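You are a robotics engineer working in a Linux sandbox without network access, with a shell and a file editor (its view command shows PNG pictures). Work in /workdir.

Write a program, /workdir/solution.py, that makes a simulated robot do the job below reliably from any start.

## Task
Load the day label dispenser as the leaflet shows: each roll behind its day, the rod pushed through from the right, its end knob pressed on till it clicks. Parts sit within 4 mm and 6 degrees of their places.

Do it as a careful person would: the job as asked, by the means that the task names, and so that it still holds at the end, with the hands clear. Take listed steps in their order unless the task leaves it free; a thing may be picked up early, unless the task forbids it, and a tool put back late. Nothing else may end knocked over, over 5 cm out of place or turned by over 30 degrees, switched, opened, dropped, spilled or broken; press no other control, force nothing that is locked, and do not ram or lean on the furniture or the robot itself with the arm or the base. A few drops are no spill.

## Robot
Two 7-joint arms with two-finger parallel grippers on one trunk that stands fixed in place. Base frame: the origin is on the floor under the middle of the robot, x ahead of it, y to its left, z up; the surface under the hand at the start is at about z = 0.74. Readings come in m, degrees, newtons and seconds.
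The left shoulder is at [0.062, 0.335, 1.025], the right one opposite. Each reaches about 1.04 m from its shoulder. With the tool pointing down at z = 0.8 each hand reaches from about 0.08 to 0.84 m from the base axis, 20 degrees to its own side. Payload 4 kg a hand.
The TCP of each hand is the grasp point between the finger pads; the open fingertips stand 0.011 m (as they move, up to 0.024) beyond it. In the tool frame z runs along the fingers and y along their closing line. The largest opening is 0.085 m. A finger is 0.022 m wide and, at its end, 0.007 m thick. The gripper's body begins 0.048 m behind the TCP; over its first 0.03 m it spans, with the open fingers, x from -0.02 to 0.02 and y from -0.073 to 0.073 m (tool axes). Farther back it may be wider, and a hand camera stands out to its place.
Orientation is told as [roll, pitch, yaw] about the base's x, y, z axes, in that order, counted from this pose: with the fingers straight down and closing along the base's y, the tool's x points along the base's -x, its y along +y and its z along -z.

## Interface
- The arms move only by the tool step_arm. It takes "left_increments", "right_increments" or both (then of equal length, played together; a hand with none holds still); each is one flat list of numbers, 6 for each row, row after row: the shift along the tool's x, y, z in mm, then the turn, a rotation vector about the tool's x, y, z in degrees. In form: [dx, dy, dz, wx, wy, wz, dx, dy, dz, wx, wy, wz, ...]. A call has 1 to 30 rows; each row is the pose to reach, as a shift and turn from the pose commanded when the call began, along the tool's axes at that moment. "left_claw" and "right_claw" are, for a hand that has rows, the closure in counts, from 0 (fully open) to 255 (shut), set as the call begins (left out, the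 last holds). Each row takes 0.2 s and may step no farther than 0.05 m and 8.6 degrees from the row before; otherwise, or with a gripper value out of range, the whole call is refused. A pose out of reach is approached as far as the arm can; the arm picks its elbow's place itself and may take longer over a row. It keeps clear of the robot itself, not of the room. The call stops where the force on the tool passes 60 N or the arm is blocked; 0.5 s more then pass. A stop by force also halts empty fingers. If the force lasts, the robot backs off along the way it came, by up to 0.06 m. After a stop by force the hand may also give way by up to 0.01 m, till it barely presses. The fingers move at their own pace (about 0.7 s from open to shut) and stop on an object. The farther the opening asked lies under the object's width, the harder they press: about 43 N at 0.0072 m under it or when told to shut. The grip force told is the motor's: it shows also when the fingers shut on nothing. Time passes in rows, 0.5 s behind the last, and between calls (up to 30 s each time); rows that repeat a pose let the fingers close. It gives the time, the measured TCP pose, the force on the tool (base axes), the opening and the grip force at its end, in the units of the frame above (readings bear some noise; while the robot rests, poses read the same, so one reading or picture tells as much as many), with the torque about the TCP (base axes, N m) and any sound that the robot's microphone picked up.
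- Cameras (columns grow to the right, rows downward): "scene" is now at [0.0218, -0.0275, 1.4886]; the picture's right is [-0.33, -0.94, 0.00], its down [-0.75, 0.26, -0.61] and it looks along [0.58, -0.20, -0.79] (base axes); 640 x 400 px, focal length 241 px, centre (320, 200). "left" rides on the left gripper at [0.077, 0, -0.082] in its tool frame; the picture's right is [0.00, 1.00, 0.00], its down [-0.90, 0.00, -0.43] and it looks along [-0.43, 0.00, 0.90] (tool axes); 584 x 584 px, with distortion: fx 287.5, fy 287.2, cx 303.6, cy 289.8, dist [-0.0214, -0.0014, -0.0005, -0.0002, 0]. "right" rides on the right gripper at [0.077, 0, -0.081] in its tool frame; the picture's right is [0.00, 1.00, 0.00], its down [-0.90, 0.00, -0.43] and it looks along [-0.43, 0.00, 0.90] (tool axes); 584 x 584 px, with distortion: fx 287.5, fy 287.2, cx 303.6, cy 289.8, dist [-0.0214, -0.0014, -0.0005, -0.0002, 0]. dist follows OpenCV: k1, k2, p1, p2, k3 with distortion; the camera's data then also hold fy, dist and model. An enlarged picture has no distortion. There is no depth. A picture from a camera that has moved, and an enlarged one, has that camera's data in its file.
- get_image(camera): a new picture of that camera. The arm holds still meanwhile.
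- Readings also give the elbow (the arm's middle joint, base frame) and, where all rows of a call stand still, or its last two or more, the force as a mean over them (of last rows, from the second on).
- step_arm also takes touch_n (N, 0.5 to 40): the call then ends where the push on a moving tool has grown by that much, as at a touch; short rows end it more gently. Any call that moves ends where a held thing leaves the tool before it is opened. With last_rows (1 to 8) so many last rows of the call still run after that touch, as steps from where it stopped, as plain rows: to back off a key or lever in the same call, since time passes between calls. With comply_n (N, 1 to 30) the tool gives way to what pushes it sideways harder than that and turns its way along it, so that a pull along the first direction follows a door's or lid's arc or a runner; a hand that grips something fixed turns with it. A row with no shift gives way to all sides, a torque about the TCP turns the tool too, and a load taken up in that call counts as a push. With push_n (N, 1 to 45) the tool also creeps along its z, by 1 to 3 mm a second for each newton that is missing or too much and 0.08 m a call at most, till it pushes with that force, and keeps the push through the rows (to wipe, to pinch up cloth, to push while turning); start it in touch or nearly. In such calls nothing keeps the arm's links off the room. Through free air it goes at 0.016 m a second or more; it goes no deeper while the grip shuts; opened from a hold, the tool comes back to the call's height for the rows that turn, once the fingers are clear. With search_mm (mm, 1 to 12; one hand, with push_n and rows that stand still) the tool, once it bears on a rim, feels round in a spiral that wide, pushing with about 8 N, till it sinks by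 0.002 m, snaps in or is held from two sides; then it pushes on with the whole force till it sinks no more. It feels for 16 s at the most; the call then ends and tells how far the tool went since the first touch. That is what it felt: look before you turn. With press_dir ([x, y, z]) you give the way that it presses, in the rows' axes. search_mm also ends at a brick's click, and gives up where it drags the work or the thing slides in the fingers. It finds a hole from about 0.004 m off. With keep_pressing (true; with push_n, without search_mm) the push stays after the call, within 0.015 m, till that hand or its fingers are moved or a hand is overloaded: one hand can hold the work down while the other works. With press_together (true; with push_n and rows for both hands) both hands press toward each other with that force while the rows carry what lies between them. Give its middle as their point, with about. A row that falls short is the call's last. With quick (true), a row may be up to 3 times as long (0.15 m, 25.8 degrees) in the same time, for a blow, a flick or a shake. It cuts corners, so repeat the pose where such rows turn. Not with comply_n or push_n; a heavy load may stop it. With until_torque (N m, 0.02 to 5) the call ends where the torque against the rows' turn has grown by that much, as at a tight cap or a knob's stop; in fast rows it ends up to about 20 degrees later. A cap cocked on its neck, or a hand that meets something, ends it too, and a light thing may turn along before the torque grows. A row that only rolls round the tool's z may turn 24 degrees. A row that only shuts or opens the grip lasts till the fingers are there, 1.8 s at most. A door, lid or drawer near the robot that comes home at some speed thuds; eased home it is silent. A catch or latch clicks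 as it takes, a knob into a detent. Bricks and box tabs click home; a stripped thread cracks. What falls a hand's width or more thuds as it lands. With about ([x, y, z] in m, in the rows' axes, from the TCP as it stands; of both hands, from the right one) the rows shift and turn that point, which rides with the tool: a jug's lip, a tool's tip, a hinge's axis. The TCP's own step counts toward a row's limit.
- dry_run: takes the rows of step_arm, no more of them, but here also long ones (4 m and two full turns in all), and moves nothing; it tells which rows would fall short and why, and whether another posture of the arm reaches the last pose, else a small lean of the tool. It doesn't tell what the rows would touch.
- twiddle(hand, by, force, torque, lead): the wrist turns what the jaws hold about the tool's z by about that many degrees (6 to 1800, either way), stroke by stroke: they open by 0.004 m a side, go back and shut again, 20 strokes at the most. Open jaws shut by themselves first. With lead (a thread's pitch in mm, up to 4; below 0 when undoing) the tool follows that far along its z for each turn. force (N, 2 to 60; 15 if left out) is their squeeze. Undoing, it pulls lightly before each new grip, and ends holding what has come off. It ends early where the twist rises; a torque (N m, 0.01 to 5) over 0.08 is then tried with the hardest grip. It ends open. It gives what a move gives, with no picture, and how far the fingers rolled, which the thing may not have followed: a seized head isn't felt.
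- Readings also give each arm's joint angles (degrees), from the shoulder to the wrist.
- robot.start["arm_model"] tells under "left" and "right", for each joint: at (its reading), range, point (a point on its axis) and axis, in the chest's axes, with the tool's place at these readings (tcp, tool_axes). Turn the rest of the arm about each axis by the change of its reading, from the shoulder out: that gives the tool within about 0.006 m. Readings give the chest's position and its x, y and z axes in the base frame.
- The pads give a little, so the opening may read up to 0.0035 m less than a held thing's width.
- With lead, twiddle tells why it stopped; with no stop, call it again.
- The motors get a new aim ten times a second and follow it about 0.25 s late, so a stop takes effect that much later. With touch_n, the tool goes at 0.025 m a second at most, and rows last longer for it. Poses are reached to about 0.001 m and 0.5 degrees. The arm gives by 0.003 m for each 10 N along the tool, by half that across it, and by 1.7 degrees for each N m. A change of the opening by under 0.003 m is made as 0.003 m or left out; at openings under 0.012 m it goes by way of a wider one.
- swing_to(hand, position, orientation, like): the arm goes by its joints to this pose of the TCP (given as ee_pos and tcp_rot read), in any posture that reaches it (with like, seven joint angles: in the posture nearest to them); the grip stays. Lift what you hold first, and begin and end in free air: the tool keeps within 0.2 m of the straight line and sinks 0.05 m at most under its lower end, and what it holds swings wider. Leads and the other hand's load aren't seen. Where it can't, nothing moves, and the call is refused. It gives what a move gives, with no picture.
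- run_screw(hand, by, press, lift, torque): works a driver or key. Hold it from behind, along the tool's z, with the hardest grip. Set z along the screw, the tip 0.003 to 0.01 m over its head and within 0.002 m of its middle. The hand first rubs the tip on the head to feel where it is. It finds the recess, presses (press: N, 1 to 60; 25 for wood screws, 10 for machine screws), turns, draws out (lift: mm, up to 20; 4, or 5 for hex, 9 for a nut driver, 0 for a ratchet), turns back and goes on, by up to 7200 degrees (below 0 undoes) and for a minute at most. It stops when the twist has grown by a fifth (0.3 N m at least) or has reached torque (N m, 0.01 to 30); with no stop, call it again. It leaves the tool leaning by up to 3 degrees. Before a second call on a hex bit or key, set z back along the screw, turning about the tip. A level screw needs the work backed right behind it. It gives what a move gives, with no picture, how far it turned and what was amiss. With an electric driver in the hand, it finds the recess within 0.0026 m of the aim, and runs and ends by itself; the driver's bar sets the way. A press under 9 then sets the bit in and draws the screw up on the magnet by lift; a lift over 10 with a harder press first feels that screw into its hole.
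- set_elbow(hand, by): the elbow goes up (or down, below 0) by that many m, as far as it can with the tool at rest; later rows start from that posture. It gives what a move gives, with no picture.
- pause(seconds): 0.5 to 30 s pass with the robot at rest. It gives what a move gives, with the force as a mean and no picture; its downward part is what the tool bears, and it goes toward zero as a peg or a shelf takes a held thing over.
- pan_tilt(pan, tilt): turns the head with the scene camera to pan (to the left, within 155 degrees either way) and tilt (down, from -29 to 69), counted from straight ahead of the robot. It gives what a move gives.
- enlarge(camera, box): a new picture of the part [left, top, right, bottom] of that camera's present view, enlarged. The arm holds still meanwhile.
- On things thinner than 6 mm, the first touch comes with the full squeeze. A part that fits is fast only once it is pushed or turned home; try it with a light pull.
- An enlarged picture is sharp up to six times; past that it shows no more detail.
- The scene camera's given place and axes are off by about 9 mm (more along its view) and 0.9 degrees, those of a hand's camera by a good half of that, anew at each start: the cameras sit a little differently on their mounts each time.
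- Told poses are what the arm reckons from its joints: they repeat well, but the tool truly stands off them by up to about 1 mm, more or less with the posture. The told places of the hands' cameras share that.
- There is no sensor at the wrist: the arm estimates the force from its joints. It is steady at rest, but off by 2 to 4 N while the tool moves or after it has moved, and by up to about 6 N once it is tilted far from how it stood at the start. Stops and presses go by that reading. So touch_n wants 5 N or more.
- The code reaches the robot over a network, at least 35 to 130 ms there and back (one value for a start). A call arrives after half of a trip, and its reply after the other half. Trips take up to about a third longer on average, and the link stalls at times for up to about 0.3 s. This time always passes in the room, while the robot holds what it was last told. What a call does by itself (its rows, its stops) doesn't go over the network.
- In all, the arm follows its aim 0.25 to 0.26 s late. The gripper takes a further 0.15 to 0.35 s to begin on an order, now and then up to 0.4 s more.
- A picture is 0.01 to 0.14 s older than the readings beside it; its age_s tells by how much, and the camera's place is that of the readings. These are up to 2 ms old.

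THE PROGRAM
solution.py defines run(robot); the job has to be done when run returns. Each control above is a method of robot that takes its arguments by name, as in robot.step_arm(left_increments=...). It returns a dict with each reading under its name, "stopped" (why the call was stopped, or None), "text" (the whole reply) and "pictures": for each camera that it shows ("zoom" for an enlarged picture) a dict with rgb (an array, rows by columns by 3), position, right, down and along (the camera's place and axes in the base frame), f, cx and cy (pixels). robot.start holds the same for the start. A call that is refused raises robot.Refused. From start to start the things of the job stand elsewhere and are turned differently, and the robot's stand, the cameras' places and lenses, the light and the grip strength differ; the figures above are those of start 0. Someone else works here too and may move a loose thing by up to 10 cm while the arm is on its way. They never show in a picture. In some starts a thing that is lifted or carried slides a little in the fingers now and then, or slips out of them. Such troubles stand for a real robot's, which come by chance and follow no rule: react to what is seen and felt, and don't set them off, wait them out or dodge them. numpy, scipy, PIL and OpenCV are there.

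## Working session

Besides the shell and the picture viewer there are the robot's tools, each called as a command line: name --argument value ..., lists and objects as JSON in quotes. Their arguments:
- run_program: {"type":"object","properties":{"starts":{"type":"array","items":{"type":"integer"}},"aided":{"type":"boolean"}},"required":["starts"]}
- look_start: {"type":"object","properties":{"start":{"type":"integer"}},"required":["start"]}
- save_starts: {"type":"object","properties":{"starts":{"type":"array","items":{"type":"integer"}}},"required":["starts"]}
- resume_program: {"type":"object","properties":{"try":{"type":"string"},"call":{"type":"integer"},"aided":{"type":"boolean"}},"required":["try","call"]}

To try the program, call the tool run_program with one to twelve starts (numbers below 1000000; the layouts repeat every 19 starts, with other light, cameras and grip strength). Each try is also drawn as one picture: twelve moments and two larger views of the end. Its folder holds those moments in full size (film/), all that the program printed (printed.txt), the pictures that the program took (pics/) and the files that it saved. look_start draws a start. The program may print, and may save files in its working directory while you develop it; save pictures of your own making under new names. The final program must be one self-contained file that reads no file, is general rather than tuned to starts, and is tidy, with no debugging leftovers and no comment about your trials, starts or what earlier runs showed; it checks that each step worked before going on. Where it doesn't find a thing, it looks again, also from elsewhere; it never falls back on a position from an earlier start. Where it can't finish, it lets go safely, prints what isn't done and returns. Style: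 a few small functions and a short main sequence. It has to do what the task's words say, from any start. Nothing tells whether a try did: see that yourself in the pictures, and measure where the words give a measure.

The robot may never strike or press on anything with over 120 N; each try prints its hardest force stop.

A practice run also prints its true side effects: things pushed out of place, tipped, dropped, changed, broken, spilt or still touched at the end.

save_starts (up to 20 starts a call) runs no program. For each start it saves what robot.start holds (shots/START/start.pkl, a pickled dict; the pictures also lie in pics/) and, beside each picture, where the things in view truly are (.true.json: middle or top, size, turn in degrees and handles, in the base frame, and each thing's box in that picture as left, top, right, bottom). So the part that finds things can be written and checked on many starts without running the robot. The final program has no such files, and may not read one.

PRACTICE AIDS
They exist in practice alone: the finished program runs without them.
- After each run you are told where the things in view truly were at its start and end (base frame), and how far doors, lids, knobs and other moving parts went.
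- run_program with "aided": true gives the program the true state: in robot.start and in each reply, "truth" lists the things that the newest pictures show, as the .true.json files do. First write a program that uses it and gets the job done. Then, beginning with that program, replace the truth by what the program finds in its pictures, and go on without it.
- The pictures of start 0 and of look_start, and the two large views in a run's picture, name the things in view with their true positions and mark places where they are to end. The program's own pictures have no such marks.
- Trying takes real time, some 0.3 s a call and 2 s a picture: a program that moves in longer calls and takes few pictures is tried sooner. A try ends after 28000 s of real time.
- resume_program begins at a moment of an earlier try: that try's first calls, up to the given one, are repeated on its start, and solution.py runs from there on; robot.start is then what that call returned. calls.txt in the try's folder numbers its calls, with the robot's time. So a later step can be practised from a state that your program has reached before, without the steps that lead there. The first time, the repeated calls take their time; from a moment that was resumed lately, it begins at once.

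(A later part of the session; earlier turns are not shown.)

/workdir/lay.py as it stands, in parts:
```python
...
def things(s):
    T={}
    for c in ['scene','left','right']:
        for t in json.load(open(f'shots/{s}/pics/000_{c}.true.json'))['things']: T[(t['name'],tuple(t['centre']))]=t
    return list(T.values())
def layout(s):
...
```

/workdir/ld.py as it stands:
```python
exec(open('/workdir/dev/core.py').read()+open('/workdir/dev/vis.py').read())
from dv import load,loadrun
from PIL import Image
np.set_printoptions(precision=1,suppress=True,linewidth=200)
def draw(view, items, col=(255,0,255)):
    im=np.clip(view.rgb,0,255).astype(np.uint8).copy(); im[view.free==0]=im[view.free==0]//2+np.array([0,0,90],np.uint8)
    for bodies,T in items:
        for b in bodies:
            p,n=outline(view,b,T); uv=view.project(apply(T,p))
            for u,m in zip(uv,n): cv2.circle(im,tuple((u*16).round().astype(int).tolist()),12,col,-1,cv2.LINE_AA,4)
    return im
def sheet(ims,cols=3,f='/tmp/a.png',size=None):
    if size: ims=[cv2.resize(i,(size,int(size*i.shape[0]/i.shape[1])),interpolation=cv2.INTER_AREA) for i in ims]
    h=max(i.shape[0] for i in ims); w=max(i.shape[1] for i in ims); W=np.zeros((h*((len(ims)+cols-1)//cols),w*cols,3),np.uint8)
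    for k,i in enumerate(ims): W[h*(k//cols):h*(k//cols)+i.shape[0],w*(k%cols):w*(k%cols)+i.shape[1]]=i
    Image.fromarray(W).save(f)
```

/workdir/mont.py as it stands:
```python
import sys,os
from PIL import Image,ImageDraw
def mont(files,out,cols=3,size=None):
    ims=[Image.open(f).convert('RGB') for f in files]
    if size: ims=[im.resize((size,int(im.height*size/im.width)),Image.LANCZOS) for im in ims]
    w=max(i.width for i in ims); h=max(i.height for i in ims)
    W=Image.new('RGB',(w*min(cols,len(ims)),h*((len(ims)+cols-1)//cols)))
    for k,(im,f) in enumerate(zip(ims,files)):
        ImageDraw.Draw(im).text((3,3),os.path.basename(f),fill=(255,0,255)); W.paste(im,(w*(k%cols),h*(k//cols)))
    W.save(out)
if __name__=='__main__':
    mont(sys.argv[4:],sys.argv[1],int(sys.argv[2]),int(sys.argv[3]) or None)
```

```bash
cd /workdir && for s in 1 2 4; do echo "=== $s"; cut -c1-220 runs/019_start$s/log.txt | tail -n 32; done
```

```text
=== 1
72 TRUE divider off [4.8 -1.39 -19.0] at [678.0 166.0 806.0] -102.0 4 2.8
73 held divider 0.93 2.8 [8.8 -0.12 0.00 -0.23 -0.00 -0.00]
74 TRUE divider off [-0.42 -0.21 -14.4] at [671.0 168.0 798.0] -102.0 18 2.8
75 TRUE divider off [-2.2 -0.01 -9.7] at [671.0 168.0 797.0] -102.0 20 2.8
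76 TRUE divider off [-2.8 -0.13 -5.8] at [672.0 168.0 797.0] -102.0 20 2.8
76 hop [0 0] 0.52 [1.5 0.40 15.5 -0.13 -0.20 -0.02]
77 TRUE divider off [-4.6 0.84 2.7] at [672.0 168.0 797.0] -101.0 20 2.8
78 lower divider 6.9 [3.2 0.15 6.9 0.07 -0.40 0.20]
80 hop [0 -1.30] 0.09 [0.43 -1.22 15.1 -0.03 -0.00 0.19]
82 lower divider 6.2 [-0.32 -0.49 6.2 0.37 0.40 0.03]
84 hop [0 1.30] 0.03 [-0.45 0.52 15.0 -0.33 -0.30 -0.05]
86 lower divider 6.5 [0.22 0.22 6.5 0.17 -0.20 -0.09]
88 hop [-1.30 0] -0.14 [-1.04 0.49 14.9 -0.03 0.20 -0.01]
90 lower divider 6.2 [-1.39 0.12 6.2 0.07 -0.20 -0.00]
92 hop [1.30 0] 0.15 [1.5 -0.11 15.1 -0.03 0.30 -0.01]
94 lower divider 6.6 [1.6 0.02 6.6 -0.03 -0.10 0.09]
96 hop [-1.30 -1.30] -0.71 [-1.9 -0.47 14.3 -0.03 -0.00 0.09]
98 lower divider 6.1 [-0.32 -0.58 6.1 -0.13 0.10 -0.02]
100 hop [-1.30 1.30] -0.34 [-1.8 0.76 14.7 -0.33 0.20 -0.04]
102 lower divider 6.1 [-1.27 0.03 6.1 0.36 -0.20 0.03]
104 hop [1.30 -1.30] 0.08 [1.14 -0.18 15.1 -0.13 0.10 0.08]
106 lower divider 6.9 [1.8 -0.65 6.9 0.17 -0.00 0.11]
108 hop [1.30 1.30] 0.01 [1.28 1.5 15.0 -0.23 -0.10 -0.43]
110 lower divider 6.2 [0.29 0.44 6.2 -0.13 0.00 -0.12]
112 hop [0 -2.6] 0.52 [1.18 -2.5 15.5 -0.13 -0.20 -0.02]
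114 lower divider 6.1 [-0.45 -0.93 6.1 0.46 0.20 0.04]
116 hop [2.6 0] -0.91 [3.3 -0.05 14.1 -0.53 0.00 0.03]
118 lower divider 7.4 [3.1 -0.21 7.4 0.07 0.10 -0.00]
120 hop [0 2.6] 0.25 [0.75 2.2 15.2 -0.13 -0.40 -0.02]
122 lower divider 6.0 [0.29 0.98 6.0 -0.23 -0.10 0.07]
124 hop [-2.6 0] -0.45 [-2.3 0.46 14.5 0.27 0.30 0.22]
126 lower divider 6.1 [-1.33 0.31 6.1 0.07 -0.30 -0.20]
=== 2
122 hop [0 0] -0.63 [-0.14 -0.45 14.4 -0.02 0.10 0.21]
123 lower divider -0.03 [-0.05 -0.34 -0.03 -0.02 -0.00 0.11]
127 hover divider right 0.81 [511.4 -259.8 813.2 0.00 0.00 -7.5] [-0.51 0.82 -0.06 0.00 0.00 0.07]
130 grip 2.7 [-0.11 -0.06 -0.60 -0.10 0.20 -0.14]
133 sight right 1.00 [617.9 95.9 739.2 0.00 0.00 -3.5]
135 held divider 1.00 2.7 [0.40 0.26 0.00 -0.17 -0.00 -0.00]
137 hop [0 0] -0.42 [0.19 0.34 14.6 -0.07 0.00 -0.00]
138 lower divider 0.18 [0.18 0.44 0.18 -0.07 0.00 -0.00]
142 hover divider right 0.77 [505.8 -301.6 813.0 0.00 0.00 -7.6] [-0.95 1.09 -0.38 0.00 0.00 -0.62]
145 grip 2.7 [-0.29 0.05 0.20 0.10 0.00 0.19]
148 sight right 1.00 [618.1 96.0 739.4 0.00 0.00 -3.6]
149 TRUE divider off [0.41 0.31 -4.0] at [613.0 19.0 811.0] -94.0 0 2.7
150 held divider 0.98 2.7 [1.7 0.12 0.00 0.04 -0.00 0.00]
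152 hop [0 0] 9.8 [-0.26 0.71 24.8 -0.06 0.30 0.16]
154 hop [0 -1.30] 10.0 [0.69 -1.8 25.0 -0.06 -0.10 0.16]
156 hop [0 1.30] 9.8 [-0.50 1.18 24.8 -0.16 -0.10 -0.34]
158 hop [-1.30 0] 9.6 [-0.91 -0.25 24.6 0.34 -0.10 0.16]
160 hop [1.30 0] -0.00 [1.08 -0.03 15.0 -0.06 0.00 -0.34]
162 lower divider 5.7 [1.30 -0.19 5.7 -0.06 0.30 0.26]
164 hop [-1.30 -1.30] 10.0 [-1.8 -1.09 25.0 -0.16 0.20 -0.14]
166 hop [-1.30 1.30] 10.4 [-0.97 0.56 25.4 -0.16 -0.30 -0.14]
168 hop [1.30 -1.30] -0.31 [0.84 -0.93 14.7 0.34 0.20 0.36]
170 lower divider 5.2 [0.90 -0.33 5.2 0.04 0.00 0.06]
172 hop [1.30 1.30] 0.19 [1.6 0.11 15.2 0.04 0.10 -0.04]
174 lower divider 5.0 [1.35 0.51 5.0 -0.06 0.00 0.06]
176 hop [0 -2.6] 9.9 [-0.29 -2.1 24.9 0.04 0.10 -0.04]
179 hop [2.6 0] -1.10 [2.5 -0.33 13.9 0.04 0.00 0.06]
181 lower divider 5.3 [2.4 -0.03 5.3 -0.06 -0.20 -0.04]
183 hop [0 2.6] -0.10 [0.61 1.07 14.9 -0.36 0.00 0.06]
185 lower divider 5.4 [0.70 1.19 5.4 -0.56 -0.10 0.06]
189 hop [-2.6 0] 0.51 [-0.72 -0.35 15.5 0.44 -0.30 -0.14]
191 lower divider 5.4 [-0.44 0.08 5.4 0.24 -0.20 -0.04]
=== 4
240 lower Friday -0.77 [-0.51 0.12 10.9 0.19 0.20 -0.06]
241 TRUE Friday off [1.6 -0.52 -11.0] at [657.0 -106.0 776.0] 175.0 90 56.8
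244 hover Saturday right 0.87 [489.7 -33.4 774.1 0.00 0.00 0.06] [0.58 -0.47 0.59 0.00 0.00 -0.98]
247 grip 50.8 [0.48 0.06 0.09 0.10 0.20 -0.04]
250 sight right 1.00 [658.3 -74.8 740.0 0.00 0.00 -5.2]
252 held Saturday 0.99 50.8 [-0.28 0.89 -0.25 -0.38 -0.00 -0.21]
254 hop [0 0] -0.06 [-0.30 0.03 78.8 0.01 0.30 -0.04]
255 lower Saturday -0.76 [0.68 0.22 10.1 0.01 0.30 -0.04]
256 TRUE Saturday off [0.52 -0.64 -11.1] at [654.0 -137.0 775.0] 180.0 90 56.8
261 spot Sunday 0.49 [605.2 -253.5 770.6 0.00 0.00 21.1]
262 spot Sunday 0.44 [606.6 -252.1 772.0 0.00 0.00 11.4]
263 spot Sunday 0.47 [603.2 -249.0 771.4 0.00 0.00 26.0]
264 spot Sunday 0.49 [615.7 -274.3 774.1 0.00 0.00 26.0]
268 spot Sunday 0.35 [794.9 -451.8 775.8 0.00 0.00 -75.6]
269 spot Sunday 0.25 [809.0 -475.3 773.8 0.00 0.00 -77.9]
270 spot Sunday 0.99 [489.4 79.3 773.0 0.00 0.00 -0.62]
272 hover Sunday right 0.92 [489.2 78.9 774.2 0.00 0.00 0.23] [-0.13 -0.40 1.25 0.00 0.00 0.85]
275 grip 51.2 [-0.11 0.72 0.05 0.10 -0.00 -0.07]
277 TRUE Sunday off [-0.79 -0.62 -7.2] at [612.0 -28.0 874.0] 176.0 90 51.2
278 sight right 0.98 [658.4 -74.9 739.9 0.00 0.00 -5.2]
280 held Sunday 1.00 51.2 [-0.88 -0.15 -7.1 -0.35 -0.00 0.05]
282 hop [0 0] -0.80 [-0.79 0.08 71.2 0.15 0.20 -0.01]
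283 lower Sunday -0.10 [0.39 0.31 3.9 0.25 0.20 -0.01]
287 sight right 1.00 [658.5 -75.0 739.9 0.00 0.00 -5.2]
290 spot rod 0.52 [805.1 -467.3 765.1 0.00 0.00 8.7]
293 spot rod 0.91 [805.0 -467.5 764.1 0.00 0.00 10.0]
295 hover rod right 0.95 [804.5 -465.3 765.4 0.00 0.00 10.0] [-0.02 2.2 1.34 0.00 0.00 0.02]
298 grip 22.8 [0.36 -0.12 0.17 0.05 0.21 -0.06]
301 held rod 0.81 22.8 [-0.23 1.47 -0.34 0.15 0.01 -0.27]
302 bush 1.00 [0.38 0.00 0.07 0.00 0.00 -0.00]
305 rod entry -0.59
308 rod 12.2 [0.34 -12.2 -0.70 0.11 0.01 -0.16]
```

```bash
cd /workdir && for s in 7 10 11; do echo "=== $s"; cut -c1-260 runs/019_start$s/log.txt | tail -n 32; done; for s in 6 12; do echo == $s; grep -E "TRUE|STOP|SOUND" runs/019_start$s/log.txt | cut -c1-200; done
```

```text
=== 7
121 lower divider 0.08 [0.03 -0.08 0.08 -0.14 0.10 -0.01]
126 hover divider right 1.00 [607.4 -235.3 813.1 0.00 0.00 10.9] [-0.57 0.60 -0.74 0.00 0.00 -0.17]
129 grip 2.8 [-0.05 0.14 0.09 0.19 0.10 0.25]
132 sight right 1.00 [623.1 192.2 739.0 0.00 0.00 -20.7]
134 held divider 0.97 2.8 [0.10 -0.51 0.00 0.19 0.00 -0.00]
136 hop [0 0] -0.89 [-0.46 -0.38 14.1 -0.08 0.00 0.22]
137 lower divider -0.19 [-0.27 -0.30 -0.19 -0.18 0.00 0.08]
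141 hover divider right 0.96 [615.1 -276.1 813.0 0.00 0.00 10.7] [-0.72 1.21 -0.43 0.00 0.00 -0.39]
144 grip 2.8 [0.06 0.19 0.42 0.02 0.00 -0.11]
146 STOP step_arm stopped in row 14 (right hand): the held thing left the tool; the commanded pose is now the measured one
146 SOUND heard: thud
146 TRUE divider off [82.8 48.0 -121.7] at [618.0 178.0 788.0] -111.0 0 0.00
147 sight right 0.99 [622.7 192.3 739.5 0.00 0.00 -20.6]
148 TRUE divider off [12.5 29.7 -27.0] at [618.0 178.0 788.0] -111.0 0 0.00
149 held divider 0.19 0.00 [8.7 -0.24 0.00 -0.17 -0.00 0.00]
152 dividers [[[618.8 -278.8 814.0 0.00 0.00 11.0] 0.00] [[610.7 -236.8 812.8 0.00 0.00 10.9] 0.00] [[602.3 -193.9 813.5 0.00 0.00 10.9] 0.00] [[590.8 -159.8 811.0 0.00 0.00 10.9] 0.00] [[584.6 -119.4 815.8 0.00 0.00 10.8] 0.00] [[585.9 -108.7 814.2 0.00 0.00 
155 dividers [[[613.5 -286.1 814.0 0.00 0.00 11.0] 0.33] [[604.8 -243.9 814.0 0.00 0.00 11.1] 0.00] [[609.5 -243.1 813.3 0.00 0.00 11.1] 0.00] [[605.6 -199.7 813.8 0.00 0.00 11.0] 0.00] [[594.1 -160.2 814.9 0.00 0.00 10.5] 0.00] [[586.6 -107.1 813.9 0.00 0.00 
158 hover divider left 0.00 [572.2 -65.5 813.7 0.00 0.00 11.4] [1.45 0.07 -0.04 0.00 0.00 0.55]
162 dividers [[[613.6 -285.9 813.9 0.00 0.00 11.0] 0.33] [[609.2 -243.2 811.8 0.00 0.00 10.9] 0.00] [[613.3 -242.0 812.7 0.00 0.00 10.9] 0.00] [[606.4 -199.3 813.5 0.00 0.00 10.9] 0.00] [[585.1 -151.6 814.4 0.00 0.00 11.0] 0.00] [[585.7 -108.0 815.4 0.00 0.00 
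165 hover divider left 0.00 [580.9 -72.6 813.6 0.00 0.00 11.4] [1.01 1.12 -0.14 0.00 0.00 0.45]
169 dividers [[[616.6 -296.5 814.1 0.00 0.00 11.0] 0.31] [[614.1 -242.5 814.1 0.00 0.00 7.4] 0.00] [[608.9 -242.2 815.6 0.00 0.00 11.1] 0.00] [[604.3 -199.6 815.9 0.00 0.00 11.0] 0.00] [[586.7 -150.6 813.9 0.00 0.00 11.0] 0.00] [[586.3 -109.1 814.1 0.00 0.00 6
172 dividers [[[621.1 -285.0 813.6 0.00 0.00 10.9] 0.34] [[609.8 -243.1 813.8 0.00 0.00 11.1] 0.00] [[609.8 -243.0 813.9 0.00 0.00 11.1] 0.00] [[595.0 -202.0 813.2 0.00 0.00 11.1] 0.00] [[591.3 -150.7 814.9 0.00 0.00 10.8] 0.00] [[586.5 -107.3 814.0 0.00 0.00 
176 dividers [[[446.8 151.2 814.1 0.00 0.00 -0.14] 0.26] [[428.4 185.4 813.8 0.00 0.00 1.5] 0.27] [[427.8 229.2 812.8 0.00 0.00 2.4] 0.33] [[447.0 234.5 813.5 0.00 0.00 0.80] 0.29] [[429.2 292.4 814.1 0.00 0.00 -0.45] 0.45] [[414.4 355.9 814.9 0.00 0.00 -1.42]
179 dividers [[[331.1 152.3 814.2 0.00 0.00 -25.2] 0.00] [[337.1 184.0 814.1 0.00 0.00 -23.3] 0.00] [[383.0 240.9 814.6 0.00 0.00 -25.9] 0.26] [[395.4 248.1 814.9 0.00 0.00 -30.4] 0.27] [[418.7 293.6 814.3 0.00 0.00 -20.5] 0.25] [[435.0 352.3 814.4 0.00 0.00 -
183 dividers [[[612.9 -276.0 814.0 0.00 0.00 10.9] 0.00] [[603.2 -233.9 814.1 0.00 0.00 10.9] 0.00] [[602.3 -190.3 814.7 0.00 0.00 10.7] 0.00] [[596.6 -156.2 813.5 0.00 0.00 10.8] 0.70] [[587.6 -113.8 814.4 0.00 0.00 11.1] 0.00] [[570.0 -73.2 814.1 0.00 0.00 1
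186 hover divider left 0.67 [596.5 -155.0 813.3 0.00 0.00 10.9] [0.10 1.22 -0.20 0.00 0.00 0.02]
190 dividers [[[615.5 -297.2 814.0 0.00 0.00 10.9] 0.35] [[602.7 -233.1 814.0 0.00 0.00 10.9] 0.00] [[602.2 -191.6 814.4 0.00 0.00 6.8] 0.00] [[588.2 -157.8 813.8 0.00 0.00 10.8] 0.27] [[587.5 -113.7 814.1 0.00 0.00 10.9] 0.00] [[585.6 -103.9 813.1 0.00 0.00 1
193 dividers [[[616.2 -296.4 814.0 0.00 0.00 11.0] 0.30] [[599.6 -244.5 814.2 0.00 0.00 11.0] 0.00] [[605.5 -201.7 817.8 0.00 0.00 10.6] 0.00] [[608.6 -191.5 812.2 0.00 0.00 11.0] 0.00] [[587.0 -151.2 813.9 0.00 0.00 10.9] 0.00] [[586.5 -106.9 814.0 0.00 0.00 
197 dividers [[[447.3 145.4 814.0 0.00 0.00 10.9] 0.21] [[446.6 169.1 813.0 0.00 0.00 6.9] 0.24] [[441.8 231.8 813.8 0.00 0.00 8.1] 0.30] [[438.0 268.0 814.1 0.00 0.00 5.6] 0.43] [[429.4 292.9 813.5 0.00 0.00 4.6] 0.40] [[427.4 355.8 814.1 0.00 0.00 0.72] 0.43
200 dividers [[[339.1 152.3 813.1 0.00 0.00 -26.4] 0.00] [[338.5 185.9 813.3 0.00 0.00 -26.7] 0.00] [[370.6 249.6 813.4 0.00 0.00 -24.4] 0.26] [[395.0 248.0 814.2 0.00 0.00 -29.7] 0.27] [[420.6 297.8 814.3 0.00 0.00 -28.0] 0.21] [[445.5 351.3 814.1 0.00 0.00 -
204 dividers [[[620.6 -282.3 813.4 0.00 0.00 10.9] 0.00] [[601.1 -234.1 813.6 0.00 0.00 10.9] 0.00] [[607.0 -189.3 814.6 0.00 0.00 10.6] 0.00] [[596.6 -156.0 813.6 0.00 0.00 10.8] 0.74] [[587.5 -113.6 814.5 0.00 0.00 11.2] 0.00] [[564.9 -74.0 814.3 0.00 0.00 1
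207 hover divider left 0.69 [597.3 -154.8 813.4 0.00 0.00 10.9] [0.98 1.06 -0.19 0.00 0.00 0.09]
=== 10
82 grip 2.8 [-0.30 0.49 0.50 0.20 -0.30 0.18]
85 sight right 1.00 [613.8 31.4 740.6 0.00 0.00 1.6]
87 held divider 0.96 2.8 [0.30 -0.15 0.00 0.03 0.00 -0.00]
89 hop [0 0] -0.54 [0.02 0.35 14.5 -0.07 -0.20 0.07]
90 lower divider 0.16 [-0.08 0.26 0.16 -0.07 -0.20 0.07]
94 hover divider right 1.00 [597.3 -276.4 814.6 0.00 0.00 -3.9] [0.52 -0.31 0.76 0.00 0.00 0.10]
97 grip 2.8 [-0.18 -0.22 0.38 0.00 -0.20 0.11]
100 sight right 1.00 [614.0 31.2 740.7 0.00 0.00 1.6]
102 held divider 0.89 2.8 [-0.30 0.03 0.00 -0.18 -0.00 0.00]
104 hop [0 0] -0.12 [0.08 -0.17 14.9 -0.28 -0.10 -0.08]
105 lower divider -0.02 [-0.82 0.14 -0.02 0.22 -0.20 0.02]
109 hover divider right 1.00 [594.5 -318.4 814.6 0.00 0.00 -3.9] [0.20 0.49 1.15 0.00 0.00 -0.14]
112 grip 2.8 [0.27 -0.11 -0.20 0.00 -0.20 0.20]
115 sight right 1.00 [613.9 31.2 740.7 0.00 0.00 1.6]
117 held divider 0.94 2.8 [0.20 0.09 0.00 -0.12 0.00 -0.00]
119 hop [0 0] -0.24 [-0.34 0.04 14.8 -0.12 0.00 -0.10]
120 lower divider -0.04 [-0.05 -0.07 -0.04 -0.12 0.00 -0.10]
124 hover divider right 1.00 [592.0 -360.4 814.8 0.00 0.00 -3.9] [-0.04 -0.08 -1.43 0.00 0.00 -0.01]
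127 grip 2.8 [-1.00 -0.08 0.22 0.00 0.00 0.10]
129 STOP step_arm stopped in row 5 (right hand): the held thing left the tool; the commanded pose is now the measured one
129 TRUE divider off [7.8 -40.2 -123.3] at [592.0 -361.0 786.0] -94.0 0 0.00
130 sight right 0.98 [614.5 31.3 740.9 0.00 0.00 1.6]
131 TRUE divider off [-1.9 29.5 -28.5] at [614.0 15.0 788.0] -88.0 0 0.00
132 held divider 0.08 0.00 [10.6 1.16 0.00 0.85 -0.00 -0.00]
135 dividers [[[584.7 -421.0 814.1 0.00 0.00 -2.7] 0.20] [[589.3 -404.9 811.8 0.00 0.00 -1.9] 0.63] [[592.8 -360.0 816.9 0.00 0.00 -3.9] 0.99] [[591.4 -325.9 811.2 0.00 0.00 -3.9] 0.00] [[593.4 -274.7 814.0 0.00 0.00 -3.7] 0.00] [[596.3 -231.6 813.9 0.00 0.00 
137 hover divider right 0.00 [607.0 -197.0 813.5 0.00 0.00 -1.5] [-3.3 0.41 -0.07 0.00 0.00 2.4]
140 dividers [[[585.1 -420.6 814.0 0.00 0.00 1.05] 0.20] [[589.0 -405.2 811.7 0.00 0.00 -1.9] 0.60] [[592.5 -360.3 816.7 0.00 0.00 -3.9] 0.96] [[591.3 -326.3 811.3 0.00 0.00 -3.9] 0.00] [[592.4 -285.1 815.0 0.00 0.00 -3.8] 0.00] [[603.5 -232.2 814.6 0.00 0.00 
142 hover divider right 0.31 [606.6 -197.5 813.2 0.00 0.00 -1.7] [-2.5 0.07 -0.29 0.00 0.00 2.2]
145 dividers [[[585.2 -421.2 814.1 0.00 0.00 1.12] 0.15] [[589.3 -405.1 811.7 0.00 0.00 -1.9] 0.63] [[592.7 -360.2 816.8 0.00 0.00 -3.9] 0.96] [[600.3 -326.6 811.1 0.00 0.00 -3.8] 0.00] [[600.6 -285.5 815.0 0.00 0.00 -3.8] 0.00] [[603.8 -232.1 814.6 0.00 0.00 
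147 hover divider right 0.32 [606.4 -197.6 813.3 0.00 0.00 -2.5] [-2.5 -0.18 -0.16 0.00 0.00 1.45]
150 dividers [[[584.9 -421.1 814.1 0.00 0.00 0.22] 0.20] [[589.1 -405.0 811.6 0.00 0.00 -2.1] 0.65] [[592.6 -360.0 816.8 0.00 0.00 -3.9] 0.97] [[596.0 -326.1 811.8 0.00 0.00 -4.0] 0.00] [[593.4 -274.8 814.1 0.00 0.00 -3.8] 0.00] [[603.6 -232.0 814.6 0.00 0.00 
152 hover divider right 0.27 [606.9 -197.3 813.3 0.00 0.00 -1.6] [-2.5 0.08 -0.22 0.00 0.00 2.3]
=== 11
32 mount left [-4.8 1.9 5.6 -0.44 0.11 -0.50 8.8 -2.3 -0.23 0.61] 1.35
34 seek D 0.99 [609.1 175.7 742.4 -0.22 0.14 -10.2]
60 mount left [-4.8 3.1 4.9 -0.31 0.05 -0.55 -7.5 3.7 0.70 0.41] 1.50
62 seek D 1.00 [609.1 176.2 742.6 -0.47 -0.59 -10.2]
88 mount left [-4.0 2.9 4.8 -0.38 -0.04 -0.53 -7.6 3.1 0.84 0.35] 1.49
90 seek D 1.00 [609.4 175.6 743.1 -0.45 -0.59 -10.2]
== 6
178 TRUE Monday off [-0.51 -0.87 -10.5] at [566.0 205.0 776.0] -8.0 90 56.8
193 TRUE Tuesday off [-0.54 -1.41 -11.2] at [562.0 174.0 776.0] -17.0 90 56.8
212 TRUE Wednesday off [0.11 -1.02 -13.2] at [558.0 143.0 775.0] -177.0 90 56.8
227 TRUE Thursday off [-0.90 -0.46 -11.6] at [553.0 113.0 776.0] -17.0 90 56.8
242 TRUE Friday off [0.37 -1.33 -11.8] at [550.0 82.0 776.0] 173.0 90 56.8
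257 TRUE Saturday off [0.17 -0.84 -10.6] at [546.0 52.0 776.0] -8.0 90 56.8
279 TRUE Sunday off [-2.2 -1.35 -11.5] at [539.0 20.0 776.0] -7.0 90 56.8
340 SOUND heard: snap
== 12
182 TRUE Monday off [0.94 0.19 -12.7] at [733.0 196.0 775.0] -169.0 90 56.8
197 TRUE Tuesday off [0.29 0.19 -13.1] at [735.0 165.0 775.0] -165.0 90 56.8
212 TRUE Wednesday off [-0.71 -0.42 -12.3] at [736.0 133.0 776.0] 6.0 90 56.8
228 TRUE Thursday off [2.1 0.69 -13.0] at [742.0 104.0 775.0] -164.0 90 56.8
244 TRUE Friday off [1.6 0.35 -14.5] at [744.0 73.0 776.0] 5.0 90 56.8
259 TRUE Saturday off [1.7 0.87 -16.7] at [747.0 42.0 776.0] 5.0 90 56.8
281 TRUE Sunday off [0.25 -0.81 -17.1] at [748.0 10.0 776.0] 6.0 90 56.8
345 SOUND heard: snap
```

```bash
cd /workdir && cat lay.py | head -40; cat tr.py jumps.py pic.py; ls runs | tr '\n' ' '; grep -l "left the tool" runs/*/log.txt runs/*/printed.txt 2>/dev/null; grep -h -B3 "left the tool" runs/01[0-9]*/log.txt | cut -c1-130
```

```text
import json,numpy as np
def things(s):
    T={}
    for c in ['scene','left','right']:
        for t in json.load(open(f'shots/{s}/pics/000_{c}.true.json'))['things']: T[(t['name'],tuple(t['centre']))]=t
    return list(T.values())
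def layout(s):
    T=things(s); g=lambda n:[t for t in T if n in t['name']]
    d=g('label dispenser')[0]; yaw=(d['yaw']+90+90)%180-90
    dv=sorted(g('divider'),key=lambda t:-t['centre'][1])
    rl={t['name'][:3]:np.array(t['centre']) for t in g('label roll')}
    a=rl['wed']-rl['tue']; ry=np.degrees(np.arctan2(-a[0],a[1]))
    rod=g('rod')[0]; kn=g('knob')[0]
    return dict(d=np.array(d['centre']),dyaw=yaw,dv=[np.array(t['centre']) for t in dv],vyaw=dv[0]['yaw']+90,rl=rl,ryaw=ry,rod=np.array(rod['centre']),rodyaw=(rod['yaw']+90)%180-90,knob=np.array(kn['centre']),kyaw=kn['yaw'])
import ast,sys
run,lo,hi,name=sys.argv[1],int(sys.argv[2]),int(sys.argv[3]),sys.argv[4]
prev=None
for l in open(f'runs/{run}/truth.txt'):
    n,r=l.split(' ',1); r=ast.literal_eval(r)
    cur=[(tuple(round(1000*x) for x in t[1]),t[2],t[3]) for t in r if name in t[0]]
    if lo<=int(n)<=hi: print(n,[c for c in cur if prev is None or c not in prev],end='; ')
    prev=cur
print()
import ast,sys,numpy as np
for run in sys.argv[1:]:
    last={}; out=[]
    for l in open(run+'/truth.txt'):
        n,r=l.split(' ',1); r=ast.literal_eval(r)
        for t in r:
            if t[0]=='roll divider': continue
            p=np.array(t[1])*1000
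            if t[0] in last:
                q,y,m=last[t[0]]
                if np.linalg.norm(p-q)>3.5 and p[2]<775 and abs(q[2]-p[2])<12 or p[2]<768 and q[2]>770: out.append(f'{m}-{n} {t[0]} {q.round().tolist()}->{p.round().tolist()} yaw {y}->{t[2]} tilt {t[3]}')
            last[t[0]]=(p,t[2],n)
    print(run,*out,sep='\n   ')
import sys,glob,re
def pic(run,n):
    "file of the picture taken by call n"
    calls=[l.split() for l in open(f'runs/{run}/calls.txt') if l[0].isdigit()]
    shots=[int(c[0]) for c in calls if c[-1] in('enlarge','get_image')]
    files=[f for f in sorted(glob.glob(f'runs/{run}/pics/*.png'),key=lambda f:int(f.split('/')[-1].split('_')[0])) if '/000_' not in f]
    shots=shots[-len(files):]
    return files[max(i for i,s in enumerate(shots) if s<=n)]
if __name__=='__main__': print(*[pic(sys.argv[1],int(n)) for n in sys.argv[2:]])
002_start4 003_start4 004_start4 005_start18 006_start0 007_start0 008_start0 009_start0 010_start0 010_start1 010_start2 010_start3 010_start4 010_start5 010_start6 010_start7 010_start8 010_start9 011_start11 011_start12 011_start13 011_start15 011_start17 011_start18 012_start0 013_start0 014_start0 015_start0 016_start0 017_start0 018_start1 018_start2 018_start4 018_start6 018_start7 018_start9 019_start1 019_start10 019_start11 019_start12 019_start2 019_start4 019_start6 019_start7 runs/018_start1/log.txt
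runs/018_start4/log.txt
runs/019_start10/log.txt
runs/019_start7/log.txt
221 KEPT 4
223 hover Saturday left 0.91 [512.1 50.9 774.8 0.00 0.00 -0.53] [-0.85 0.13 -0.34 0.00 0.00 0.07]
226 grip 50.8 [-0.69 0.18 0.44 -0.20 0.00 -0.03]
227 STOP step_arm stopped in row 3 (left hand): the held thing left the tool; the commanded pose is now the measured one
--
249 KEPT 3
251 hover Sunday left 0.98 [513.5 162.8 774.7 0.00 0.00 -0.58] [-0.24 0.53 0.45 0.00 0.00 -0.07]
254 grip 50.8 [-0.02 0.28 0.21 0.00 0.00 0.12]
255 STOP step_arm stopped in row 3 (left hand): the held thing left the tool; the commanded pose is now the measured one
--
52 KEPT 14
54 hover divider right 0.86 [615.2 -302.0 813.4 0.00 0.00 17.9] [0.32 1.5 0.04 0.00 0.00 -0.48]
57 grip 2.7 [0.23 0.26 0.08 0.00 0.00 -0.17]
59 STOP step_arm stopped in row 7 (right hand): the held thing left the tool; the commanded pose is now the measured one
--
120 lower divider -0.04 [-0.05 -0.07 -0.04 -0.12 0.00 -0.10]
124 hover divider right 1.00 [592.0 -360.4 814.8 0.00 0.00 -3.9] [-0.04 -0.08 -1.43 0.00 0.00 -0.01]
127 grip 2.8 [-1.00 -0.08 0.22 0.00 0.00 0.10]
129 STOP step_arm stopped in row 5 (right hand): the held thing left the tool; the commanded pose is now the measured one
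--
91 lower divider 0.02 [-0.59 -0.44 0.02 0.38 -0.10 0.00]
95 hover divider left 0.94 [593.0 -153.2 814.0 0.00 0.00 10.8] [1.5 3.7 0.95 0.00 0.00 -0.60]
98 grip 2.8 [0.62 -0.13 -1.08 0.02 -0.10 -0.11]
100 STOP step_arm stopped in row 14 (left hand): the held thing left the tool; the commanded pose is now the measured one
--
137 lower divider -0.19 [-0.27 -0.30 -0.19 -0.18 0.00 0.08]
141 hover divider right 0.96 [615.1 -276.1 813.0 0.00 0.00 10.7] [-0.72 1.21 -0.43 0.00 0.00 -0.39]
144 grip 2.8 [0.06 0.19 0.42 0.02 0.00 -0.11]
146 STOP step_arm stopped in row 14 (right hand): the held thing left the tool; the commanded pose is now the measured one
```

```bash
cd /workdir && sed -n '66,76p' runs/019_start1/calls.txt | cut -c1-260; echo; sed -n '142,150p' runs/019_start7/calls.txt | cut -c1-260; tail -n 3 runs/019_start12/calls.txt | cut -c1-200; cat top.py | head -30
```

```text
66 156.9 s step_arm
67 159.1 s step_arm
68 160.2 s step_arm
69 161.4 s step_arm
70 164.3 s step_arm
71 164.4 s enlarge
72 166.6 s step_arm
73 166.7 s enlarge
74 167.5 s step_arm
75 169.2 s step_arm
76 170.4 s step_arm

142 282.6 s step_arm
143 284.7 s step_arm
144 285.9 s step_arm
145 287.1 s step_arm
146 290.6 s step_arm
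147 290.7 s enlarge
148 293.1 s step_arm
149 293.3 s enlarge
150 296.1 s step_arm
352 575.3 s step_arm
353 575.4 s enlarge
354 578.8 s step_arm
from dv import *
ims=[]
for s in range(19):
    p=load(f'shots/{s}/pics/000_scene')
    im=plane_img(p,[0,0,.74],np.array([0,-1,0]),np.array([-1,0,0]),(-.9,.9),(-1.25,-.15),.005)
    for y in (-.6,-.3,0,.3,.6): cv2.line(im,(int((.9-y)/.005),0),(int((.9-y)/.005),300),(255,255,0),1)
    for x in (.3,.6,.9): cv2.line(im,(0,int((1.25-x)/.005)),(400,int((1.25-x)/.005)),(255,255,0),1)
    cv2.putText(im,str(s),(5,20),0,.7,(255,0,0),2); ims.append(im)
ims.append(ims[0]*0)
Image.fromarray(np.vstack([np.hstack(ims[i*5:i*5+5]) for i in range(4)])).save('/tmp/a.png')
import pickle
for s in range(19):
    d=pickle.load(open(f'shots/{s}/start.pkl','rb')); print(s,d['left_joint angles'],d['right_joint angles'],d['right_elbow'],np.round(d['pictures']['left']['f']),d['pictures']['scene']['f'],d['pictures']['left']['dist'][:2])
```

```bash
cd /workdir && python top.py >/dev/null; python - <<'E'
from lay import *
for s in range(19):
    L=layout(s); f=lambda v:'(%4d,%4d)'%tuple(1000*v[:2])
    r=np.array(list(L['rl'].values()))
    print(s,'D',f(L['d']),int(L['dyaw']),'stand',f(L['dv'][0]),f(L['dv'][-1]),'rack',f(r[r[:,1].argmax()]),f(r[r[:,1].argmin()]),'rod',f(L['rod']),int(L['rodyaw']),'knob',f(L['knob']),int(L['kyaw']))
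E
```

```text
0 D ( 562, -42) -4 stand ( 457,-300) ( 472,-510) rack ( 432, 192) ( 393,-142) rod ( 719,-187) 8 knob ( 676, 178) -26
1 D ( 650,  94) -11 stand ( 600,-152) ( 571,-360) rack ( 516, 275) ( 511, -61) rod ( 724,-183) 22 knob ( 728, 311) -26
2 D ( 608,  96) -3 stand ( 534, -94) ( 506,-302) rack ( 468, 327) ( 459,  -9) rod ( 729,-228) -2 knob ( 754, 254) -6
3 D ( 610,  26) -2 stand ( 515,-191) ( 494,-400) rack ( 394, 236) ( 444, -96) rod ( 638,-277) 9 knob ( 537, 190) -10
4 D ( 649, -75) -5 stand ( 602,-265) ( 671,-463) rack ( 489, 191) ( 491,-145) rod ( 784,-349) 10 knob ( 617, 224) -27
5 D ( 589, 196) 3 stand ( 511, -97) ( 478,-304) rack ( 397, 401) ( 436,  67) rod ( 637,-154) -18 knob ( 563, 364) -35
6 D ( 544, 115) -8 stand ( 421,-147) ( 521,-332) rack ( 420, 421) ( 389,  86) rod ( 694,-117) 9 knob ( 564, 305) 3
7 D ( 615, 196) -21 stand ( 577, -75) ( 618,-281) rack ( 448, 460) ( 444, 124) rod ( 769, -62) -4 knob ( 638, 447) -36
8 D ( 714, -16) 8 stand ( 544,-280) ( 650,-461) rack ( 544, 263) ( 523, -72) rod ( 751,-361) -7 knob ( 799, 205) 17
9 D ( 536, 175) -5 stand ( 525,   0) ( 489,-206) rack ( 408, 435) ( 399,  99) rod ( 669, -48) -6 knob ( 589, 398) -2
10 D ( 605,  30) 2 stand ( 603,-193) ( 589,-403) rack ( 426, 307) ( 479, -24) rod ( 690,-316) 0 knob ( 571, 254) -26
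11 D ( 592, 182) -10 stand ( 561, -79) ( 468,-268) rack ( 431, 383) ( 425,  47) rod ( 694,-127) 10 knob ( 685, 414) 3
12 D ( 730, 103) 5 stand ( 629, -68) ( 679,-272) rack ( 554, 395) ( 562,  59) rod ( 856, -35) 10 knob ( 851, 270) -26
13 D ( 570,  64) 6 stand ( 507,-105) ( 498,-315) rack ( 382, 372) ( 417,  38) rod ( 614,-224) 13 knob ( 509, 321) 12
14 D ( 683,   2) -3 stand ( 503,-115) ( 493,-324) rack ( 493, 384) ( 515,  49) rod ( 723,-268) -4 knob ( 767, 171) 19
15 D ( 630, 131) -7 stand ( 537,-113) ( 641,-295) rack ( 504, 384) ( 490,  48) rod ( 733,-162) 6 knob ( 653, 303) -20
16 D ( 668, 119) 25 stand ( 426, -46) ( 436,-256) rack ( 485, 388) ( 515,  53) rod ( 693,-201) -15 knob ( 698, 349) -32
17 D ( 500,  69) 0 stand ( 400,-195) ( 407,-405) rack ( 340, 366) ( 358,  31) rod ( 516,-272) 16 knob ( 667, 210) -34
18 D ( 615, -24) 6 stand ( 537,-199) ( 529,-409) rack ( 431, 315) ( 461, -20) rod ( 757,-285) -10 knob ( 747, 258) -30
```

View /tmp/a.png

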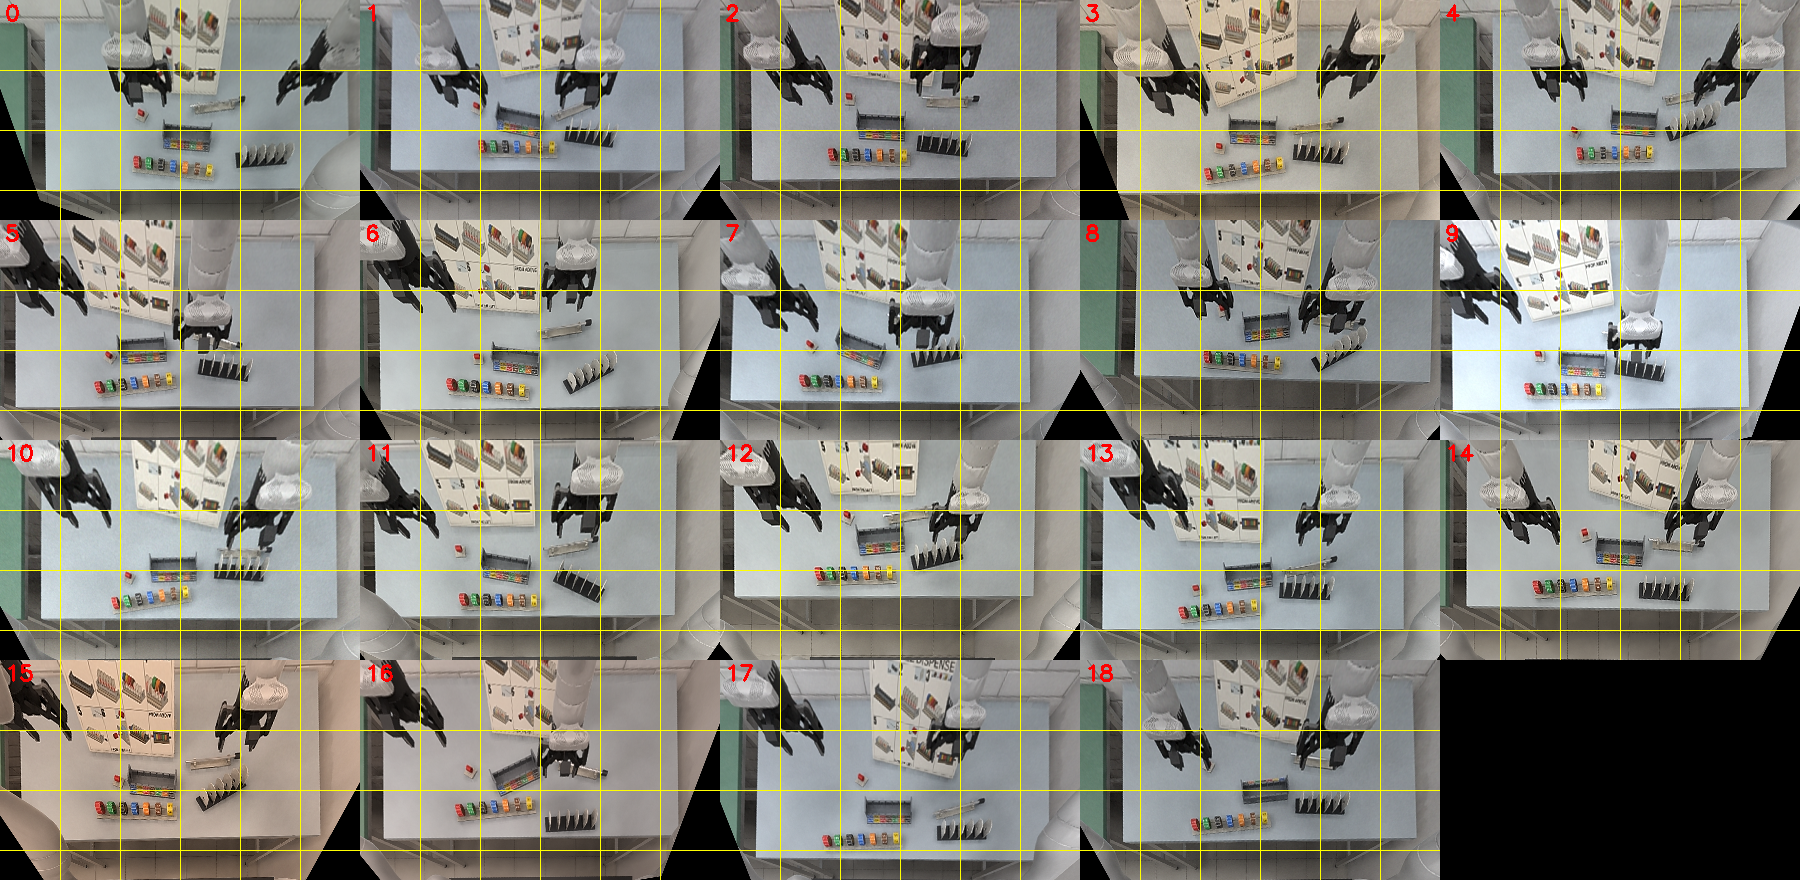

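```bash
cd /workdir && ls runs/019_start7 runs/019_start7/film; python tr.py 019_start7 98 150 divider | cut -c1-900; python tr.py 018_start4 55 75 divider 2>/dev/null| cut -c1-600; python mont.py /tmp/a.png 3 600 $(python pic.py 019_start7 101 147 175)
```

```text
runs/019_start7:
cal.pkl
calls.txt
film
film.png
log.txt
pics
printed.txt
solution.py
state059.pkl
state078.pkl
state093.pkl
state123.pkl
state139.pkl
truth.txt

runs/019_start7/film:
00_0s.png
01_27s.png
02_54s.png
03_86s.png
04_114s.png
05_143s.png
06_171s.png
07_206s.png
08_244s.png
09_309s.png
10_367s.png
11_408s.png
101 [((502, 180, 746), 179.0, 90), ((600, -195, 786), -79.0, 0), ((608, -236, 786), -79.0, 0), ((616, -277, 786), -79.0, 0)]; 103 []; 106 []; 107 []; 110 []; 116 [((525, 230, 911), -110.0, 18), ((608, -235, 786), -79.0, 0)]; 118 [((628, 208, 816), -111.0, 0)]; 126 [((629, 208, 788), -111.0, 3)]; 132 [((510, 219, 911), -110.0, 22), ((616, -276, 786), -79.0, 0)]; 134 [((618, 177, 815), -111.0, 0)]; 141 [((618, 178, 788), -111.0, 0)]; 147 [((465, 79, 750), -89.0, 90)]; 149 [((465, 79, 750), -90.0, 90)]; 
60 [((571, -198, 748), -124.0, 80), ((629, -342, 786), -72.0, 0), ((642, -381, 786), -72.0, 0), ((656, -421, 786), -72.0, 0), ((669, -461, 786), -72.0, 0)]; 62 []; 64 []; 65 []; 67 []; 73 [((564, -64, 877), -96.0, 0), ((641, -380, 786), -72.0, 0), ((655, -420, 786), -72.0, 0), ((668, -460, 786), -72.0, 0)]; 75 [((663, -30, 816), -96.0, 0)]; 
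```

View /tmp/a.png

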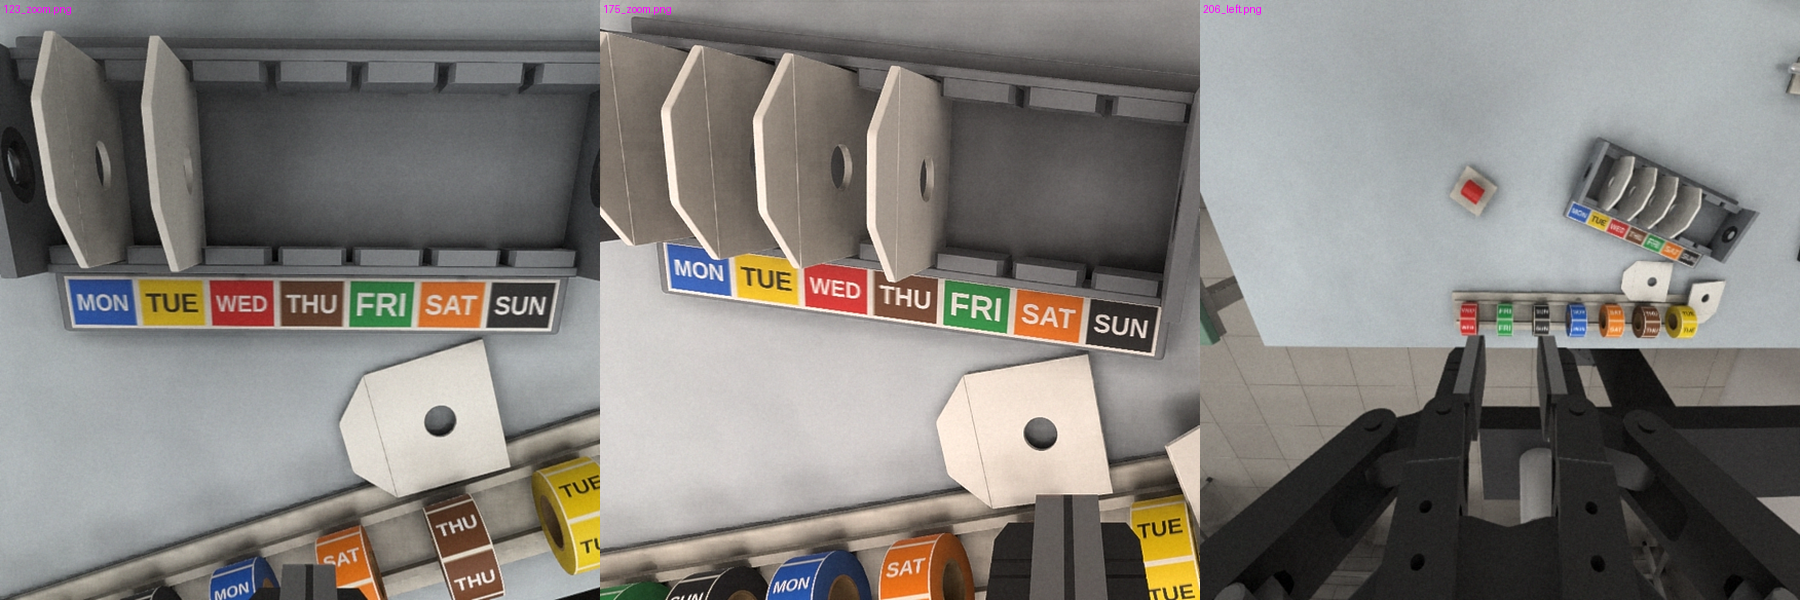

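```bash
cd /workdir && python - <<'E'
from lay import *
seen=set()
for t in things(3):
    if t['name'] not in seen and 'label roll' not in t['name'] or 'monday' in t['name']: print({k:v for k,v in t.items() if k!='box'}); seen.add(t['name'])
E
python jumps.py runs/019* runs/018* | grep -v "label roll" | cut -c1-170 | head -40; cat lane.py | head -30
```

```text
{'name': 'label dispenser', 'centre': [0.61, 0.026, 0.768], 'size': [0.226, 0.109, 0.056], 'yaw': -92.0, 'tilt': 0, 'foot_top_z': [0.74, 0.796]}
{'name': 'roll divider', 'centre': [0.515, -0.191, 0.786], 'size': [0.003, 0.065, 0.076], 'yaw': -96.0, 'tilt': 0, 'foot_top_z': [0.748, 0.824]}
{'name': 'monday label roll', 'centre': [0.419, 0.07, 0.773], 'size': [0.051, 0.051, 0.024], 'yaw': -86.0, 'tilt': 90, 'foot_top_z': [0.748, 0.799]}
{'name': 'dispenser rod', 'centre': [0.638, -0.277, 0.767], 'size': [0.023, 0.023, 0.266], 'yaw': -171.0, 'tilt': 90, 'foot_top_z': [0.755, 0.779]}
{'name': 'end knob', 'centre': [0.537, 0.19, 0.76], 'size': [0.024, 0.024, 0.026], 'yaw': -10.0, 'tilt': 90, 'foot_top_z': [0.746, 0.773]}
runs/019_start1
runs/019_start10
runs/019_start11
runs/019_start12
runs/019_start2
runs/019_start4
runs/019_start6
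runs/019_start7
runs/018_start1
   286-292 dispenser rod [724.0, -183.0, 767.0]->[605.0, -165.0, 773.0] yaw -158.0->6.0 tilt 93
runs/018_start2
runs/018_start4
runs/018_start6
   268-274 dispenser rod [694.0, -117.0, 767.0]->[513.0, -147.0, 773.0] yaw -171.0->148.0 tilt 93
runs/018_start7
runs/018_start9
   259-265 dispenser rod [669.0, -48.0, 767.0]->[522.0, -87.0, 772.0] yaw 174.0->144.0 tilt 93
from ld import *
from lay import layout
for s in range(19):
    l=layout(s); D=shift(*l['d']*1000)@turn(z=l['dyaw'])@shift(10.5,0,-28)
    V=shift(*l['rod']*1000)@turn(z=l['rodyaw']); K=shift(*l['knob']*1000)
    print(s,'saddles',apply(inv(D)@V,[[0,87,0],[0,-80,0]])[:,:2].ravel(),'stand',apply(inv(D),[l['dv'][0]*1000,l['dv'][-1]*1000])[:,:2].ravel(),'knob',apply(inv(D),l['knob']*1000)[:2],'rack',apply(inv(D),[l['rl']['wed']*1000,l['rl']['tue']*1000])[:,:2].ravel())
```

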